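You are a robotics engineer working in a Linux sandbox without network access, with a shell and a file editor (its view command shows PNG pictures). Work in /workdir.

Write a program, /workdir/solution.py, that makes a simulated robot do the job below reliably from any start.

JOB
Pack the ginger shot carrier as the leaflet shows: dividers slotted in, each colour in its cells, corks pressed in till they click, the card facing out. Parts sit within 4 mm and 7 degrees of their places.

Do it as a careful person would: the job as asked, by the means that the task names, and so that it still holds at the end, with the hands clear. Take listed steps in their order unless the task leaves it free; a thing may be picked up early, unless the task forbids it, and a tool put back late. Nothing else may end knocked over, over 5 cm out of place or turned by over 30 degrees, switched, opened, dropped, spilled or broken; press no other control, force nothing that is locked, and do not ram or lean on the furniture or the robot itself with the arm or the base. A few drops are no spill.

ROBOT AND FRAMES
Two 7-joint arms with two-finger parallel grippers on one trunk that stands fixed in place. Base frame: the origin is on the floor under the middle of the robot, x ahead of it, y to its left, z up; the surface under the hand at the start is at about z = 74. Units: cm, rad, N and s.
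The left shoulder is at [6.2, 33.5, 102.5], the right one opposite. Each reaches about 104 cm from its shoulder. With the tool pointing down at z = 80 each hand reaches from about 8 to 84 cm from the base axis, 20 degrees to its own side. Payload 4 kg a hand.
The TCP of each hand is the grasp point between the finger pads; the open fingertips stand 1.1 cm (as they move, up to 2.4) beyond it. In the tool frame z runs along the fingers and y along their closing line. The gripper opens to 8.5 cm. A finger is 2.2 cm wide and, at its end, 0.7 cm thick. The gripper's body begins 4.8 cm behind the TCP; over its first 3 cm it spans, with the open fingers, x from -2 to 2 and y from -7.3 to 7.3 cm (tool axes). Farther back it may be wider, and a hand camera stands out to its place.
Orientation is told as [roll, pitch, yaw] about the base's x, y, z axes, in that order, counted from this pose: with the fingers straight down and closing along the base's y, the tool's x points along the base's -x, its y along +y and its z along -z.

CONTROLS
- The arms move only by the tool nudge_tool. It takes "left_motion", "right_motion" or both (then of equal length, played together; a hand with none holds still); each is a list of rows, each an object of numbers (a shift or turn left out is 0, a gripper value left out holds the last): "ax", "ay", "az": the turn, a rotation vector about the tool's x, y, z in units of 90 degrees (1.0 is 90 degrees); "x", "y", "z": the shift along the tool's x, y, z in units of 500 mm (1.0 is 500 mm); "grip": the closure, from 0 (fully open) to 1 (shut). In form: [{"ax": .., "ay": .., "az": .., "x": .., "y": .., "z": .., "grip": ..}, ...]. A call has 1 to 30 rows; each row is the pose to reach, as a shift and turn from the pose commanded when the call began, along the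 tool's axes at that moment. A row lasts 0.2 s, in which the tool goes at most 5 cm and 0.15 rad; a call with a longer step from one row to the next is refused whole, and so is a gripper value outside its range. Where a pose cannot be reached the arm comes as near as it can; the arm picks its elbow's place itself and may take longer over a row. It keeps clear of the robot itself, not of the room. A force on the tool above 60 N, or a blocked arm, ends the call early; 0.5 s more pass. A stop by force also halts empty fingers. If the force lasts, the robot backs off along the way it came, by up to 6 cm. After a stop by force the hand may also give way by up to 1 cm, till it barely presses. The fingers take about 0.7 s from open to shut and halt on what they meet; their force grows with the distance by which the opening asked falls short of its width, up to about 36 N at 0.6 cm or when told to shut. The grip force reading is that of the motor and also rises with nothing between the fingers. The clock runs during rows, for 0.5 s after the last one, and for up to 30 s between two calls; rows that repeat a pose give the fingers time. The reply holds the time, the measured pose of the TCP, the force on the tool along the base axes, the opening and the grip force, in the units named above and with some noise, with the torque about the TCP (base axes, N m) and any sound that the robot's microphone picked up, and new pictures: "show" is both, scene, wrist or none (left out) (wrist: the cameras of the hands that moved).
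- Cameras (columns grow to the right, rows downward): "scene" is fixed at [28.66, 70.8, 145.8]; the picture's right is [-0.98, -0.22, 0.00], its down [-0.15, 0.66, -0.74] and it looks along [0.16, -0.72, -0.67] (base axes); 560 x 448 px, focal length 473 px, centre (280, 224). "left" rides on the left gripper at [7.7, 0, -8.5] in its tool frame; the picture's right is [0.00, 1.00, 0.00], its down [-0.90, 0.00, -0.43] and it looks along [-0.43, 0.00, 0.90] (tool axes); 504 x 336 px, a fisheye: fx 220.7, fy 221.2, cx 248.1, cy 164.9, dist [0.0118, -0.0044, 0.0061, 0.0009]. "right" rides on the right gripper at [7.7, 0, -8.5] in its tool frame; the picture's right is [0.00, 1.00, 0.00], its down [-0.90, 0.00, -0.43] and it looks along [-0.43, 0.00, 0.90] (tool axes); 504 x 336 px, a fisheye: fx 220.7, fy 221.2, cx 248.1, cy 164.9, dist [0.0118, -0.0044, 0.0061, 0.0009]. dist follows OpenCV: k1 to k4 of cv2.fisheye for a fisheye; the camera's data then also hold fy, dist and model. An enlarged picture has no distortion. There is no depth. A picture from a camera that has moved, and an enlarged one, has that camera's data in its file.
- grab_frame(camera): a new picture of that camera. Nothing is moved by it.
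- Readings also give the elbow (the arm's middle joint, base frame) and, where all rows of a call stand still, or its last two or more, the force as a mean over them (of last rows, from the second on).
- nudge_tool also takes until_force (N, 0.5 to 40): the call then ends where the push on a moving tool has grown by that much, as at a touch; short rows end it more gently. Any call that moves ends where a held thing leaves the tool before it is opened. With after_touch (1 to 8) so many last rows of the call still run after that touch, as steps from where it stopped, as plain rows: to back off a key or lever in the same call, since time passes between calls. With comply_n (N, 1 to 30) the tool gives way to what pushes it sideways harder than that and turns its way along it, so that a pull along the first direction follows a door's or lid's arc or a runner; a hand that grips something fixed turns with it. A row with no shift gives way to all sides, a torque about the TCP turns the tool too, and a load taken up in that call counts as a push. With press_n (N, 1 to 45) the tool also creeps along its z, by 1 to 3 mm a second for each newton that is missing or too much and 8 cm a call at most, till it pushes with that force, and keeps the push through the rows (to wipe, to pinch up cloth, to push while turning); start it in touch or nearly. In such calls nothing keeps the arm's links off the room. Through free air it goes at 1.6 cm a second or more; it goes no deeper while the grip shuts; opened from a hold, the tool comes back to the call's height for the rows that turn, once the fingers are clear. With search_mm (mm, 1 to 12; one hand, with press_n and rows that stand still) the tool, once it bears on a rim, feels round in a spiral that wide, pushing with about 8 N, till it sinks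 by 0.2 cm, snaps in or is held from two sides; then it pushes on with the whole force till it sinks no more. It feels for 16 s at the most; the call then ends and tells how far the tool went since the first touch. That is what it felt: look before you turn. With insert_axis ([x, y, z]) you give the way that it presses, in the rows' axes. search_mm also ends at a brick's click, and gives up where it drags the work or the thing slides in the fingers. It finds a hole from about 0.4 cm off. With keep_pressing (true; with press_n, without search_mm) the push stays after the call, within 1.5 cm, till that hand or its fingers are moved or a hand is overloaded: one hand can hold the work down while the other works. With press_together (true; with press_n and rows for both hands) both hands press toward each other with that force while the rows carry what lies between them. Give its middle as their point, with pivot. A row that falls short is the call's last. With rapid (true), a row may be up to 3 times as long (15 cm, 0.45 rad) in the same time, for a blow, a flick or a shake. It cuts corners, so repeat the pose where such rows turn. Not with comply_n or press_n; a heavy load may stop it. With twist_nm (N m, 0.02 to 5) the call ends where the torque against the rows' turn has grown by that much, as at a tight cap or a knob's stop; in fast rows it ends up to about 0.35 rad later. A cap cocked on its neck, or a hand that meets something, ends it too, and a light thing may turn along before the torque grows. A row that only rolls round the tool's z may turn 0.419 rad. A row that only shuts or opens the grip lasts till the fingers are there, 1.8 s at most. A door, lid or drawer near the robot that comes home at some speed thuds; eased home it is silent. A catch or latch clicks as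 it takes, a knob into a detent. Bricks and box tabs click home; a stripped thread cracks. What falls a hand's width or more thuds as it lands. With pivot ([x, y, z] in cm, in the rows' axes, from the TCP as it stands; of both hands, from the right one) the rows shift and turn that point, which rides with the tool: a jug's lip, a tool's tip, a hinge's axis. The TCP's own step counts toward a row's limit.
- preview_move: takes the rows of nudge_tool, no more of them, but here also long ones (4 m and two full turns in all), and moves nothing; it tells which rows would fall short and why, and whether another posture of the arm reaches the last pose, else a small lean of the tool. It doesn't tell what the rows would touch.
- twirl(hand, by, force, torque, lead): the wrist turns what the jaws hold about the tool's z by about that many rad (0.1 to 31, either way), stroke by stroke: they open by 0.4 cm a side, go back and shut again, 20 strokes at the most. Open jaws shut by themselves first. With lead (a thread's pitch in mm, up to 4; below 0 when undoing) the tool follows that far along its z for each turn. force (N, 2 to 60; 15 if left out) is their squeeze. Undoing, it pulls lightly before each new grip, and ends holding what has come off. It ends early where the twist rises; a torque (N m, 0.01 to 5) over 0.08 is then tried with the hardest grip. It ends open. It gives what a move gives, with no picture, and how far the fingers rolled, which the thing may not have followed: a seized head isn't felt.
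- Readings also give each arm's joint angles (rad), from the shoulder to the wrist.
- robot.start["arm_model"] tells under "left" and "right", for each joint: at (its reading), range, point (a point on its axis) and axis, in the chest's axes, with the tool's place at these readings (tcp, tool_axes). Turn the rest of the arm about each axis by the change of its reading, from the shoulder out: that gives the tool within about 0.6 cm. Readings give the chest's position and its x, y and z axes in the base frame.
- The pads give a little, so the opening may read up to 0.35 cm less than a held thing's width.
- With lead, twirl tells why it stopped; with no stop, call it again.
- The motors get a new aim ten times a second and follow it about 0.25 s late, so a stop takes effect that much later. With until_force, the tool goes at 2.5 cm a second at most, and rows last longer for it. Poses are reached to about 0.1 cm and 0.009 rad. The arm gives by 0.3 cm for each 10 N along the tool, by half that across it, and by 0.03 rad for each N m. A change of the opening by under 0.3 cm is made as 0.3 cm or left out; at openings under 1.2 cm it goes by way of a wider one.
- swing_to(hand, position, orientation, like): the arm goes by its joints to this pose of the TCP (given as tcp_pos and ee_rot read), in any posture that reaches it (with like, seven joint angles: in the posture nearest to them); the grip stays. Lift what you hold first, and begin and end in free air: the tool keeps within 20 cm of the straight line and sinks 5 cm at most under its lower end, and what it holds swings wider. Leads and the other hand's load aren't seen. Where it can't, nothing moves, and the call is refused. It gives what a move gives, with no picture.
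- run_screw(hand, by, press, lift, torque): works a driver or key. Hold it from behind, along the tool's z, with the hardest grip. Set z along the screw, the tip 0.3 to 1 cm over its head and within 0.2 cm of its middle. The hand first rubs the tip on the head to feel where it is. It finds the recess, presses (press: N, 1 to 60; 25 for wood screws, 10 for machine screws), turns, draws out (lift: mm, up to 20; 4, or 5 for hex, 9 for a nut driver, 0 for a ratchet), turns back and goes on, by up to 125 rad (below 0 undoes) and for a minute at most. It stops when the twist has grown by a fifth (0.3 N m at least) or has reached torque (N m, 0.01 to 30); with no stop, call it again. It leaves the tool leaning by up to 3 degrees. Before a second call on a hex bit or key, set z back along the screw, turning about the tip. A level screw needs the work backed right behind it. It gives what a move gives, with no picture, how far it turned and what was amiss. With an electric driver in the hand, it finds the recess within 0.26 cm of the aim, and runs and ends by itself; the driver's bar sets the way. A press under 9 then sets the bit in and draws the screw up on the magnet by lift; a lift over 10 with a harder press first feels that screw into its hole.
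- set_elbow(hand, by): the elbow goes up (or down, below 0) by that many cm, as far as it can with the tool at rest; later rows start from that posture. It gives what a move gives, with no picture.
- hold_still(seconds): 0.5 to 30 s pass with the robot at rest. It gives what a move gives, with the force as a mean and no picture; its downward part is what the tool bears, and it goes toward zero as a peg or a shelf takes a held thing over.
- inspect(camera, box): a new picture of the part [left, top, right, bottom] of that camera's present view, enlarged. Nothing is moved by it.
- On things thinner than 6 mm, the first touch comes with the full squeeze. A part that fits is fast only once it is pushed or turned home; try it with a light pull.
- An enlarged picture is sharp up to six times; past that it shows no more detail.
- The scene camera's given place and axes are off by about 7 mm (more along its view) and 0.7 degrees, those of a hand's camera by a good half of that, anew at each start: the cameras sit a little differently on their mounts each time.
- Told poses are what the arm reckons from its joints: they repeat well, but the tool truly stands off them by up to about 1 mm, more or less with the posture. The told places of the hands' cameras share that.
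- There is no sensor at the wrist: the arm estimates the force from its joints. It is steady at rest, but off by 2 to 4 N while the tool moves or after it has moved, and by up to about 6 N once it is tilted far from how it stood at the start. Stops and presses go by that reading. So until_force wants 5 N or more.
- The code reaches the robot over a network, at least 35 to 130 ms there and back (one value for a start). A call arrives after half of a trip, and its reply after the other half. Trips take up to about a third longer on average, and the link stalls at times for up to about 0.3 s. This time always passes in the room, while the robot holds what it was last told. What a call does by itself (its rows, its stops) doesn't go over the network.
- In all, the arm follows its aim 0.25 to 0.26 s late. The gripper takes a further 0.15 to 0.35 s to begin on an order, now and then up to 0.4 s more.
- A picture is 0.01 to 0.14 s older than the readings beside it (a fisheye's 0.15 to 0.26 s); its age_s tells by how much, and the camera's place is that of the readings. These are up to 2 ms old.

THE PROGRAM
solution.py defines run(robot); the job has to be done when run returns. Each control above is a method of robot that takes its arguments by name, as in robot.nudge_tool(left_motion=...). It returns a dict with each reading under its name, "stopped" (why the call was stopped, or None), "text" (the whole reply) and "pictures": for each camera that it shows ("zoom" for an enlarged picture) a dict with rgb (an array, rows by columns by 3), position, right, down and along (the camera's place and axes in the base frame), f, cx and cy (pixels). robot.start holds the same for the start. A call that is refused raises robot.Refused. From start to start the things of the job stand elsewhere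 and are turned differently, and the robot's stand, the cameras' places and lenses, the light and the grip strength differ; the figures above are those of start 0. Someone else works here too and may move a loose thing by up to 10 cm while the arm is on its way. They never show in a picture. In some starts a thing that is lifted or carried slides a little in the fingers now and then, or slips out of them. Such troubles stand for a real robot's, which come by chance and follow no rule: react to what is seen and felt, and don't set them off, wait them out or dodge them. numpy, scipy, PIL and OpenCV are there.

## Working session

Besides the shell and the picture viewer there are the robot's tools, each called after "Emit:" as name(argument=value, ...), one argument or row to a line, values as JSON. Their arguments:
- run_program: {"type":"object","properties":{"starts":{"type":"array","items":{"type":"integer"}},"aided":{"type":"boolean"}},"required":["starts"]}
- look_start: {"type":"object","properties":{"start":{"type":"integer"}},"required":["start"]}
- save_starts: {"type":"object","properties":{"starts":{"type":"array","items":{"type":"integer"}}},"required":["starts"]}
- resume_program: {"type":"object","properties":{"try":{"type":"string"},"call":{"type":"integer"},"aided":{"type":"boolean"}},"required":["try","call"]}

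Start 0 reads:
clock: 0.0
left_tcp_pos: [45.04, 9.39, 110.15]
left_ee_rot: [-0.002, -0.001, 0.005]
left_wrist_force: [0.0, 0.0, 0.0]
left_moment: [0.0, 0.0, 0.0]
left_opening: 8.51
left_finger_force: 0.0
left_joint angles: [0.302, 0.372, -0.374, 1.248, 0.131, 1.546, 2.482]
left_elbow: [20.49, 29.09, 141.81]
right_tcp_pos: [46.51, -28.16, 103.25]
right_ee_rot: [0.0, -0.002, 0.0]
right_wrist_force: [0.0, 0.0, 0.0]
right_moment: [0.0, 0.0, 0.0]
right_opening: 8.51
right_finger_force: 0.0
right_joint angles: [-0.716, 0.66, -1.459, 1.578, 0.656, 1.496, 2.37]
right_elbow: [24.4, -50.41, 136.1]
chest position: [0.0, -0.0, 102.46]
chest axes: [[1.0, 0.0004, 0.0], [-0.0004, 1.0, 0.0], [0.0, 0.0, 1.0]]
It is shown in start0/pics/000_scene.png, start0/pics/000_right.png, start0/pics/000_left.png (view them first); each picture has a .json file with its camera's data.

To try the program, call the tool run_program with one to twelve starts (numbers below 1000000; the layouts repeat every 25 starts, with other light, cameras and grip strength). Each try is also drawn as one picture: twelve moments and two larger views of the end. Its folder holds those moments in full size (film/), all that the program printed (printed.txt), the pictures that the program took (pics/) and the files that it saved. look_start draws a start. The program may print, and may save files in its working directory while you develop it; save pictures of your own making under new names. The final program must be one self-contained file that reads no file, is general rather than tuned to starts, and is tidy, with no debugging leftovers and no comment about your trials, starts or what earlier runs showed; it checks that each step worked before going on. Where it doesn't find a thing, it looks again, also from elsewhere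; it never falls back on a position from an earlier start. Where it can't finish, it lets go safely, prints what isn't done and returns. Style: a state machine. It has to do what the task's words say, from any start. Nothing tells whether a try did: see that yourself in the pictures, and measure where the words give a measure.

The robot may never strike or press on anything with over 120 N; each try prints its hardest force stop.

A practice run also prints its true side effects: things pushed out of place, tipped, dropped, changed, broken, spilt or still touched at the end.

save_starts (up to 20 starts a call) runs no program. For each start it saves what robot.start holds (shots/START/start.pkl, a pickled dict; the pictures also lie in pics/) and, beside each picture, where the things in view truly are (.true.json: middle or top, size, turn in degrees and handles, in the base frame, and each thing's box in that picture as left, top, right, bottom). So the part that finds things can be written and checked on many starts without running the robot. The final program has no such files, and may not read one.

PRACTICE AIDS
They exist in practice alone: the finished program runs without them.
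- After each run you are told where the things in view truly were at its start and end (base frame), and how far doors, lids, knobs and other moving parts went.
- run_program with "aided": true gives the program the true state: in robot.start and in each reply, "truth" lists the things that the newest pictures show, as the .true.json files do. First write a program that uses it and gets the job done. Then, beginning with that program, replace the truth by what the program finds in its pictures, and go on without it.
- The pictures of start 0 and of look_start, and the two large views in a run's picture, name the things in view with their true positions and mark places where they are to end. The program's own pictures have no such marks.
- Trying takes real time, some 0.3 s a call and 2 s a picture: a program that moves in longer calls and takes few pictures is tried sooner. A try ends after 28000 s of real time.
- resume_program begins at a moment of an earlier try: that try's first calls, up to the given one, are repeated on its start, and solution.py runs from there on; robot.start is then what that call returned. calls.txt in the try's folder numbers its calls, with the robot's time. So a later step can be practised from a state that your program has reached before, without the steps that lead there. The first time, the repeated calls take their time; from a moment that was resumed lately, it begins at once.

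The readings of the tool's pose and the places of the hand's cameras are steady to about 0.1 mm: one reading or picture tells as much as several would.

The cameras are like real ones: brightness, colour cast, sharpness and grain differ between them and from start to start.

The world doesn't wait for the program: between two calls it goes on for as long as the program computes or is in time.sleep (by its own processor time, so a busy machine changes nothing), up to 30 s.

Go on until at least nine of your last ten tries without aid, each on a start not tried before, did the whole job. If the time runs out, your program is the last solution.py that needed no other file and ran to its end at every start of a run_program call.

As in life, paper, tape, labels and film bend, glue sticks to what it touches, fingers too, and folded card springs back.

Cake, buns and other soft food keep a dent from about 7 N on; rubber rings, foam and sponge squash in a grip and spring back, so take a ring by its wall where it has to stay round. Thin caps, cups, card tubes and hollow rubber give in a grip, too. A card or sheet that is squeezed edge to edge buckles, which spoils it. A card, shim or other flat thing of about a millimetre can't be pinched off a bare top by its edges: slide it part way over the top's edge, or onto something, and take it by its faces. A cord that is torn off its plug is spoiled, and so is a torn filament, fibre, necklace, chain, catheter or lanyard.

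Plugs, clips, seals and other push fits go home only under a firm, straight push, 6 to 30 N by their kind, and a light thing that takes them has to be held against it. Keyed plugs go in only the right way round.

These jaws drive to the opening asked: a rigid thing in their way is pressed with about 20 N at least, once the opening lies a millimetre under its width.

```bash
cd /workdir; ls -laR . | head -50; cat start0/pics/*.json; nproc; free -g; python3 -V; pip list 2>/dev/null
```

```text
.:
total 16
drwxr-xr-x  4 agent agent 4096 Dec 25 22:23 .
drwxr-xr-x 22 root  root  4096 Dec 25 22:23 ..
drwxr-xr-x  2 agent agent 4096 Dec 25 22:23 pics
drwxr-xr-x  3 agent agent 4096 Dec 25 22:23 start0

./pics:
total 8
drwxr-xr-x 2 agent agent 4096 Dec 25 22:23 .
drwxr-xr-x 4 agent agent 4096 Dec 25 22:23 ..

./start0:
total 12
drwxr-xr-x 3 agent agent 4096 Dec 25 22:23 .
drwxr-xr-x 4 agent agent 4096 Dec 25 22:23 ..
drwxr-xr-x 2 agent agent 4096 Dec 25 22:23 pics

./start0/pics:
total 908
drwxr-xr-x 2 agent agent   4096 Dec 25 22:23 .
drwxr-xr-x 3 agent agent   4096 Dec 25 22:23 ..
-rw-r--r-- 1 agent agent    269 Jan  1  1970 000_left.json
-rw-r--r-- 1 agent agent 270860 Jan  1  1970 000_left.png
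-rw-r--r-- 1 agent agent    269 Jan  1  1970 000_right.json
-rw-r--r-- 1 agent agent 241514 Jan  1  1970 000_right.png
-rw-r--r-- 1 agent agent    195 Jan  1  1970 000_scene.json
-rw-r--r-- 1 agent agent 390347 Jan  1  1970 000_scene.png
{"position": [37.28, 9.39, 118.64], "right": [-0.0048, 1.0, -0.0016], "down": [0.9034, 0.0051, 0.4288], "along": [0.4288, 0.0006, -0.9034], "f": 220.7, "cx": 248.1, "cy": 164.9, "fy": 221.2, "dist": [0.0118, -0.0044, 0.0061, 0.0009], "model": "fisheye", "age_s": 0.237}{"position": [38.83, -28.16, 111.66], "right": [0.0007, 1.0, 0.0007], "down": [0.9027, -0.001, 0.4304], "along": [0.4304, 0.0004, -0.9027], "f": 220.7, "cx": 248.1, "cy": 164.9, "fy": 221.2, "dist": [0.0118, -0.0044, 0.0061, 0.0009], "model": "fisheye", "age_s": 0.231}{"position": [28.66, 70.8, 145.8], "right": [-0.9754, -0.2206, 0.0], "down": [-0.1487, 0.6577, -0.7385], "along": [0.1629, -0.7203, -0.6743], "f": 473.4, "cx": 280.0, "cy": 224.0, "age_s": 0.099}2
               total        used        free      shared  buff/cache   available
Mem:               3           0           3           0           0           3
Swap:              0           0           0
Python 3.13.15
```

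View /workdir/start0/pics/000_scene.png

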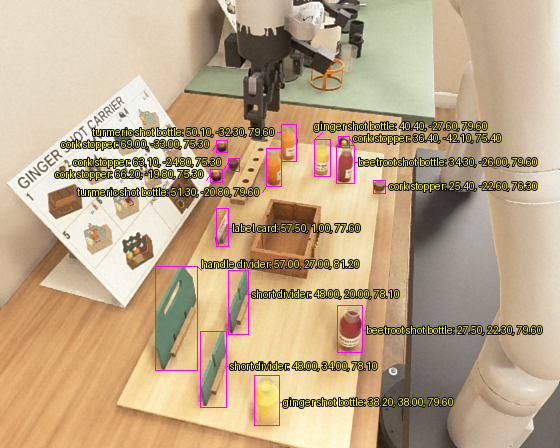

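View /workdir/start0/pics/000_right.png

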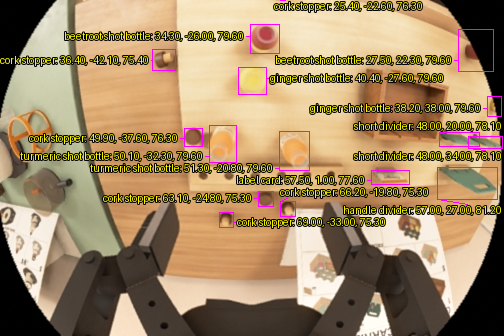

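View /workdir/start0/pics/000_left.png

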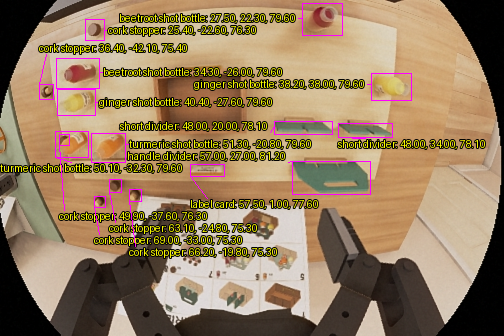

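Emit:
save_starts(
  starts=[0,1,2,3,4,5,6,7,8,9,10,11,12,13,14,15,16,17,18,19],
)

```text
shots/0: start.pkl, pics/000_scene.true.json, pics/000_right.true.json, pics/000_left.true.json
shots/1: start.pkl, pics/000_scene.true.json, pics/000_right.true.json, pics/000_left.true.json
shots/2: start.pkl, pics/000_scene.true.json, pics/000_right.true.json, pics/000_left.true.json
shots/3: start.pkl, pics/000_scene.true.json, pics/000_right.true.json, pics/000_left.true.json
shots/4: start.pkl, pics/000_scene.true.json, pics/000_right.true.json, pics/000_left.true.json
shots/5: start.pkl, pics/000_scene.true.json, pics/000_right.true.json, pics/000_left.true.json
shots/6: start.pkl, pics/000_scene.true.json, pics/000_right.true.json, pics/000_left.true.json
shots/7: start.pkl, pics/000_scene.true.json, pics/000_right.true.json, pics/000_left.true.json
shots/8: start.pkl, pics/000_scene.true.json, pics/000_right.true.json, pics/000_left.true.json
shots/9: start.pkl, pics/000_scene.true.json, pics/000_right.true.json, pics/000_left.true.json
shots/10: start.pkl, pics/000_scene.true.json, pics/000_right.true.json, pics/000_left.true.json
shots/11: start.pkl, pics/000_scene.true.json, pics/000_right.true.json, pics/000_left.true.json
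shots/12: start.pkl, pics/000_scene.true.json, pics/000_right.true.json, pics/000_left.true.json
shots/13: start.pkl, pics/000_scene.true.json, pics/000_right.true.json, pics/000_left.true.json
shots/14: start.pkl, pics/000_scene.true.json, pics/000_right.true.json, pics/000_left.true.json
shots/15: start.pkl, pics/000_scene.true.json, pics/000_right.true.json, pics/000_left.true.json
shots/16: start.pkl, pics/000_scene.true.json, pics/000_right.true.json, pics/000_left.true.json
shots/17: start.pkl, pics/000_scene.true.json, pics/000_right.true.json, pics/000_left.true.json
shots/18: start.pkl, pics/000_scene.true.json, pics/000_right.true.json, pics/000_left.true.json
shots/19: start.pkl, pics/000_scene.true.json, pics/000_right.true.json, pics/000_left.true.json
```

Emit:
look_start(
  start=1,
)

```text
clock: 0.0
left_tcp_pos: [53.96, 6.22, 110.52]
left_ee_rot: [0.0, 0.0, 0.0]
left_wrist_force: [0.0, 0.0, 0.0]
left_moment: [0.0, 0.0, 0.0]
left_opening: 8.51
left_finger_force: 0.1
left_joint angles: [0.393, 0.62, -0.278, 0.824, 0.161, 1.714, 2.545]
left_elbow: [28.58, 24.2, 136.89]
right_tcp_pos: [43.7, -32.28, 104.57]
right_ee_rot: [0.0, 0.0, 0.0]
right_wrist_force: [0.0, 0.0, 0.0]
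right_moment: [0.0, 0.0, 0.0]
right_opening: 8.51
right_finger_force: 0.1
right_joint angles: [-0.908, 0.67, -1.618, 1.637, 0.67, 1.548, 2.4]
right_elbow: [20.9, -53.99, 135.8]
chest position: [-0.0, 0.0, 102.48]
chest axes: [[1.0, 0.0004, 0.0], [-0.0004, 1.0, 0.0], [0.0, 0.0, 1.0]]
pictures: runs/002_start1/pics/000_scene.png, runs/002_start1/pics/000_right.png, runs/002_start1/pics/000_left.png
```

```bash
cd /workdir; ls -R shots/0 runs; cat shots/0/pics/000_scene.true.json; echo; cat shots/0/pics/000_left.true.json | head -c 1500; python3 -c "
import pickle
d=pickle.load(open('shots/0/start.pkl','rb'))
for k,v in d.items():
    if k=='pictures':
        for c,p in v.items(): print(c,{a:(b if a!='rgb' else b.shape) for a,b in p.items()})
    else: print(k,':',v)
"; python3 -c "import numpy,scipy,cv2,PIL;print(numpy.__version__,scipy.__version__,cv2.__version__,PIL.__version__)"; python3 -c "import sklearn"; python3 -c "import torch"; python3 -c "import matplotlib"; which gcc g++ cc
```

```text
runs:
002_start1

runs/002_start1:
pics

runs/002_start1/pics:
000_left.json
000_left.png
000_right.json
000_right.png
000_scene.json
000_scene.png

shots/0:
pics
start.pkl

shots/0/pics:
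000_left.json
000_left.png
000_left.true.json
000_right.json
000_right.png
000_right.true.json
000_scene.json
000_scene.png
000_scene.true.json
{"time_s": 0.0, "things": [{"name": "short divider", "centre": [48.0, 34.0, 78.1], "size": [10.4, 0.5, 6.2], "yaw": -90.0, "tilt": 0, "foot_top_z": [75.0, 81.2], "box": [200, 331, 226, 407]}, {"name": "short divider", "centre": [48.0, 20.0, 78.1], "size": [10.4, 0.5, 6.2], "yaw": -90.0, "tilt": 0, "foot_top_z": [75.0, 81.2], "box": [228, 270, 248, 334]}, {"name": "handle divider", "centre": [57.0, 27.0, 81.2], "size": [15.5, 0.5, 12.5], "yaw": -90.0, "tilt": 0, "foot_top_z": [75.0, 87.5], "box": [155, 266, 197, 370]}, {"name": "ginger shot bottle", "centre": [40.4, -27.6, 79.6], "size": [3.8, 3.8, 9.2], "yaw": -174.0, "tilt": 0, "foot_top_z": [75.0, 84.2], "box": [314, 139, 330, 176]}, {"name": "ginger shot bottle", "centre": [38.2, 38.0, 79.6], "size": [3.8, 3.8, 9.2], "yaw": 78.0, "tilt": 0, "foot_top_z": [75.0, 84.2], "box": [254, 375, 279, 425]}, {"name": "turmeric shot bottle", "centre": [50.1, -32.3, 79.6], "size": [3.8, 3.8, 9.2], "yaw": -113.0, "tilt": 0, "foot_top_z": [75.0, 84.2], "box": [281, 124, 296, 161]}, {"name": "turmeric shot bottle", "centre": [51.3, -20.8, 79.6], "size": [3.8, 3.8, 9.2], "yaw": -69.0, "tilt": 0, "foot_top_z": [75.0, 84.2], "box": [266, 148, 281, 186]}, {"name": "beetroot shot bottle", "centre": [27.5, 22.3, 79.6], "size": [3.8, 3.8, 9.2], "yaw": -174.0, "tilt": 0, "foot_top_z": [75.0, 84.2], "box": [337, 305, 362, 352]}, {"name": "beetroot shot bottle", "centre": [34.3, -26.0, 79.6], "size": [3.8, 3.8, 9.2], "yaw": -96.0, "tilt": 0, "foot_top_z": [75.0, 84.2], "box": [336, 145, 354, 183]}, {"name": "label card", "centre": [57.5, 1.0, 77.6], "size": [6.6, 0.2, 5.2], "yaw": -90.0, "tilt": 0, "foot_top_z":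 [75.0, 80.2], "box": [216, 208, 228, 246]}, {"name": "cork stopper", "centre": [49.9, -37.6, 76.3], "size": [2.8, 2.7, 2.6], "yaw": -4.0, "tilt": 0, "foot_top_z": [75.0, 77.6]}, {"name": "cork stopper", "centre": [63.1, -24.8, 75.3], "size": [2.8, 2.7, 2.6], "yaw": 133.0, "tilt": 0, "foot_top_z": [74.0, 76.6], "box": [228, 158, 239, 171]}, {"name": "cork stopper", "centre": [69.0, -33.0, 75.3], "size": [2.8, 2.7, 2.6], "yaw": 80.0, "tilt": 180, "foot_top_z": [74.0, 76.6], "box": [216, 140, 227, 152]}, {"name": "cork stopper", "centre": [25.4, -22.6, 76.3], "size": [2.8, 2.7, 2.6], "yaw": 11.0, "tilt": 0, "foot_top_z": [75.0, 77.6], "box": [373, 180, 385, 193]}, {"name": "cork stopper", "centre": [36.4, -42.1, 75.4], "size": [2.8, 2.7, 2.6], "yaw": -170.0, "tilt": 90, "foot_top_z": [73.5, 77.3], "box": [338, 136, 349, 147]}, {"name": "cork stopper", "centre": [66.2, -19.8, 75.3], "size": [2.8, 2.7, 2.6], "yaw": -43.0, "tilt": 180, "foot_top_z": [74.0, 76.6], "box": [210, 169, 222, 182]}]}
{"time_s": 0.0, "things": [{"name": "short divider", "centre": [48.0, 34.0, 78.1], "size": [10.4, 0.5, 6.2], "yaw": -90.0, "tilt": 0, "foot_top_z": [75.0, 81.2], "box": [338, 123, 392, 137]}, {"name": "short divider", "centre": [48.0, 20.0, 78.1], "size": [10.4, 0.5, 6.2], "yaw": -90.0, "tilt": 0, "foot_top_z": [75.0, 81.2], "box": [274, 121, 332, 134]}, {"name": "handle divider", "centre": [57.0, 27.0, 81.2], "size": [15.5, 0.5, 12.5], "yaw": -90.0, "tilt": 0, "foot_top_z": [75.0, 87.5], "box": [292, 161, 370, 194]}, {"name": "ginger shot bottle", "centre": [40.4, -27.6, 79.6], "size": [3.8, 3.8, 9.2], "yaw": -174.0, "tilt": 0, "foot_top_z": [75.0, 84.2], "box": [57, 89, 95, 115]}, {"name": "ginger shot bottle", "centre": [38.2, 38.0, 79.6], "size": [3.8, 3.8, 9.2], "yaw": 78.0, "tilt":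 0, "foot_top_z": [75.0, 84.2], "box": [371, 73, 411, 100]}, {"name": "turmeric shot bottle", "centre": [50.1, -32.3, 79.6], "size": [3.8, 3.8, 9.2], "yaw": -113.0, "tilt": 0, "foot_top_z": [75.0, 84.2], "box": [55, 131, 88, 157]}, {"name": "turmeric shot bottle", "centre": [51.3, -20.8, 79.6], "size": [3.8, 3.8, 9.2], "yaw": -69.0, "tilt": 0, "foot_top_z": [75.0, 84.2], "box": [91, 133, 125, 162]}, {"name": "beetroot shot bottle", "centre": [27.5, 22.3, 79.6], "size": [3.8, 3.8, 9.2], "yaw": -174.0, "tilt": 0, "foot_top_z": [75.0, 84.2], "box": [302, 3, 342, 35]}, {"name": "beetroot shot bottle", "centre": [34.3, -26.0, 79.6], "size": [3.8, 3.8, 9.2], "yaw": -96.0, "tilt": 0, "foot_top_z": [7stopped : None
text : clock: 0.0
left_tcp_pos: [45.04, 9.39, 110.15]
left_ee_rot: [-0.002, -0.001, 0.005]
left_wrist_force: [0.0, 0.0, 0.0]
left_moment: [0.0, 0.0, 0.0]
left_opening: 8.51
left_finger_force: 0.0
left_joint angles: [0.302, 0.372, -0.374, 1.248, 0.131, 1.546, 2.482]
left_elbow: [20.49, 29.09, 141.81]
right_tcp_pos: [46.51, -28.16, 103.25]
right_ee_rot: [0.0, -0.002, 0.0]
right_wrist_force: [0.0, 0.0, 0.0]
right_moment: [0.0, 0.0, 0.0]
right_opening: 8.51
right_finger_force: 0.0
right_joint angles: [-0.716, 0.66, -1.459, 1.578, 0.656, 1.496, 2.37]
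right_elbow: [24.4, -50.41, 136.1]
chest position: [0.0, -0.0, 102.46]
chest axes: [[1.0, 0.0004, 0.0], [-0.0004, 1.0, 0.0], [0.0, 0.0, 1.0]]
clock : 0.0
left_tcp_pos : [45.04, 9.39, 110.15]
left_ee_rot : [-0.002, -0.001, 0.005]
left_wrist_force : [0.0, 0.0, 0.0]
left_moment : [0.0, 0.0, 0.0]
left_opening : 8.51
left_finger_force : 0.0
left_joint angles : [0.302, 0.372, -0.374, 1.248, 0.131, 1.546, 2.482]
left_elbow : [20.49, 29.09, 141.81]
right_tcp_pos : [46.51, -28.16, 103.25]
right_ee_rot : [0.0, -0.002, 0.0]
right_wrist_force : [0.0, 0.0, 0.0]
right_moment : [0.0, 0.0, 0.0]
right_opening : 8.51
right_finger_force : 0.0
right_joint angles : [-0.716, 0.66, -1.459, 1.578, 0.656, 1.496, 2.37]
right_elbow : [24.4, -50.41, 136.1]
chest position : [0.0, -0.0, 102.46]
chest axes : [[1.0, 0.0004, 0.0], [-0.0004, 1.0, 0.0], [0.0, 0.0, 1.0]]
scene {'position': array([ 28.66,  70.8 , 145.8 ]), 'right': array([-0.9754, -0.2206,  0.    ]), 'down': array([-0.1487,  0.6577, -0.7385]), 'along': array([ 0.1629, -0.7203, -0.6743]), 'f': 473.4, 'cx': 280.0, 'cy': 224.0, 'age_s': 0.099, 'rgb': (448, 560, 3)}
right {'position': array([ 38.83, -28.16, 111.66]), 'right': array([7.e-04, 1.e+00, 7.e-04]), 'down': array([ 0.9027, -0.001 ,  0.4304]), 'along': array([ 4.304e-01,  4.000e-04, -9.027e-01]), 'f': 220.7, 'cx': 248.1, 'cy': 164.9, 'fy': 221.2, 'dist': array([ 0.0118, -0.0044,  0.0061,  0.0009]), 'model': 'fisheye', 'age_s': 0.231, 'rgb': (336, 504, 3)}
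left {'position': array([ 37.28,   9.39, 118.64]), 'right': array([-0.0048,  1.    , -0.0016]), 'down': array([0.9034, 0.0051, 0.4288]), 'along': array([ 4.288e-01,  6.000e-04, -9.034e-01]), 'f': 220.7, 'cx': 248.1, 'cy': 164.9, 'fy': 221.2, 'dist': array([ 0.0118, -0.0044,  0.0061,  0.0009]), 'model': 'fisheye', 'age_s': 0.237, 'rgb': (336, 504, 3)}
arm_model : {'left': {'at': [0.30142, 0.37106, -0.37333, 1.24721, 0.13073, 1.54636, 2.48221], 'range': [[-3.05433, 3.05433], [-2.19911, 2.19911], [-3.05433, 3.05433], [0.03491, 2.53073], [-3.05433, 3.05433], [-2.04204, 2.04204], [-3.05433, 3.05433]], 'point': [[6.0, 33.0, -12.84], [6.16, 33.51, 0.0], [13.63, 31.86, 19.61], [20.53, 29.09, 39.3], [36.68, 15.91, 38.89], [45.07, 9.44, 38.63], [45.05, 9.4, 21.89]], 'axis': [[0.0, 0.0, -1.0], [0.2968, 0.9549, 0.0], [0.3462, -0.1076, 0.932], [0.6009, 0.7883, -0.1322], [0.7932, -0.6086, -0.0238], [0.6087, 0.7934, -0.002], [-0.0007, -0.002, -1.0]], 'slides': [False, False, False, False, False, False, False], 'tcp': [45.04, 9.37, 7.68], 'tool_axes': [[-1.0, -0.005, 0.0007], [-0.005, 1.0, -0.002], [-0.0007, -0.002, -1.0]]}, 'right': {'at': [-0.71646, 0.65921, -1.45944, 1.57795, 0.65677, 1.49592, 2.37051], 'range': [[-3.05433, 3.05433], [-2.19911, 2.19911], [-3.05433, 3.05433], [0.03491, 2.53073], [-3.05433, 3.05433], [-2.04204, 2.04204], [-3.05433, 3.05433]], 'point': [[6.0, -33.0, -12.84], [5.65, -33.41, 0.0], [14.95, -42.35, 16.63], [24.33, -50.43, 33.65], [38.92, -35.57, 32.5], [46.49, -28.2, 31.72], [46.49, -28.17, 14.97]], 'axis': [[0.0, 0.0, 1.0], [0.6567, 0.7542, 0.0], [-0.4619, 0.4022, -0.7905], [-0.5195, 0.5997, 0.6087], [-0.7156, -0.6947, 0.0737], [-0.6966, 0.7175, -0.0002], [-0.0009, -0.0005, 1.0]], 'slides': [False, False, False, False, False, False, False], 'tcp': [46.5, -28.17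, 0.77], 'tool_axes': [[-1.0, 0.0004, -0.0009], [0.0004, 1.0, 0.0006], [0.0009, 0.0005, -1.0]]}}
2.3.5 1.16.1 4.12.0 12.3.0Traceback (most recent call last):
  File "<string>", line 1, in <module>
    import sklearn
ModuleNotFoundError: No module named 'sklearn'
Traceback (most recent call last):
  File "<string>", line 1, in <module>
    import torch
ModuleNotFoundError: No module named 'torch'
Traceback (most recent call last):
  File "<string>", line 1, in <module>
    import matplotlib
ModuleNotFoundError: No module named 'matplotlib'
which: no gcc in (/usr/local/sbin:/usr/local/bin:/usr/sbin:/usr/bin:/sbin:/bin)
which: no g++ in (/usr/local/sbin:/usr/local/bin:/usr/sbin:/usr/bin:/sbin:/bin)
which: no cc in (/usr/local/sbin:/usr/local/bin:/usr/sbin:/usr/bin:/sbin:/bin)
```

View /workdir/runs/002_start1/pics/000_scene.png

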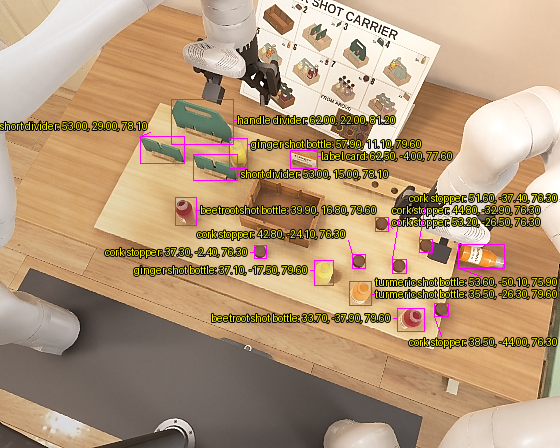

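Emit:
save_starts(
  starts=[20,21,22,23,24,25,26,27,28,29],
)

```text
shots/20: start.pkl, pics/000_scene.true.json, pics/000_right.true.json, pics/000_left.true.json
shots/21: start.pkl, pics/000_scene.true.json, pics/000_right.true.json, pics/000_left.true.json
shots/22: start.pkl, pics/000_scene.true.json, pics/000_right.true.json, pics/000_left.true.json
shots/23: start.pkl, pics/000_scene.true.json, pics/000_right.true.json, pics/000_left.true.json
shots/24: start.pkl, pics/000_scene.true.json, pics/000_right.true.json, pics/000_left.true.json
shots/25: start.pkl, pics/000_scene.true.json, pics/000_right.true.json, pics/000_left.true.json
shots/26: start.pkl, pics/000_scene.true.json, pics/000_right.true.json, pics/000_left.true.json
shots/27: start.pkl, pics/000_scene.true.json, pics/000_right.true.json, pics/000_left.true.json
shots/28: start.pkl, pics/000_scene.true.json, pics/000_right.true.json, pics/000_left.true.json
shots/29: start.pkl, pics/000_scene.true.json, pics/000_right.true.json, pics/000_left.true.json
```

```bash
cd /workdir; mkdir -p dev view; cat > dev/mont.py <<'E'
import pickle,numpy as np,cv2,sys
def mont(ims,cols):
    h=max(i.shape[0] for i in ims);w=max(i.shape[1] for i in ims)
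    rows=(len(ims)+cols-1)//cols
    M=np.zeros((rows*h,cols*w,3),np.uint8)
    for k,i in enumerate(ims):
        M[k//cols*h:k//cols*h+i.shape[0],k%cols*w:k%cols*w+i.shape[1]]=i
    return M
if __name__=='__main__':
  for g in range(0,18,9):
    ims=[]
    for s in range(g,g+9):
        d=pickle.load(open(f'shots/{s}/start.pkl','rb'))
        im=d['pictures']['scene']['rgb'][:,:,::-1].copy()
        cv2.putText(im,str(s),(5,25),0,1,(0,0,255),2)
        ims.append(im)
    cv2.imwrite(f'view/scene{g}.png',mont(ims,3))
E
python3 dev/mont.py
```

```text
(no output)
```

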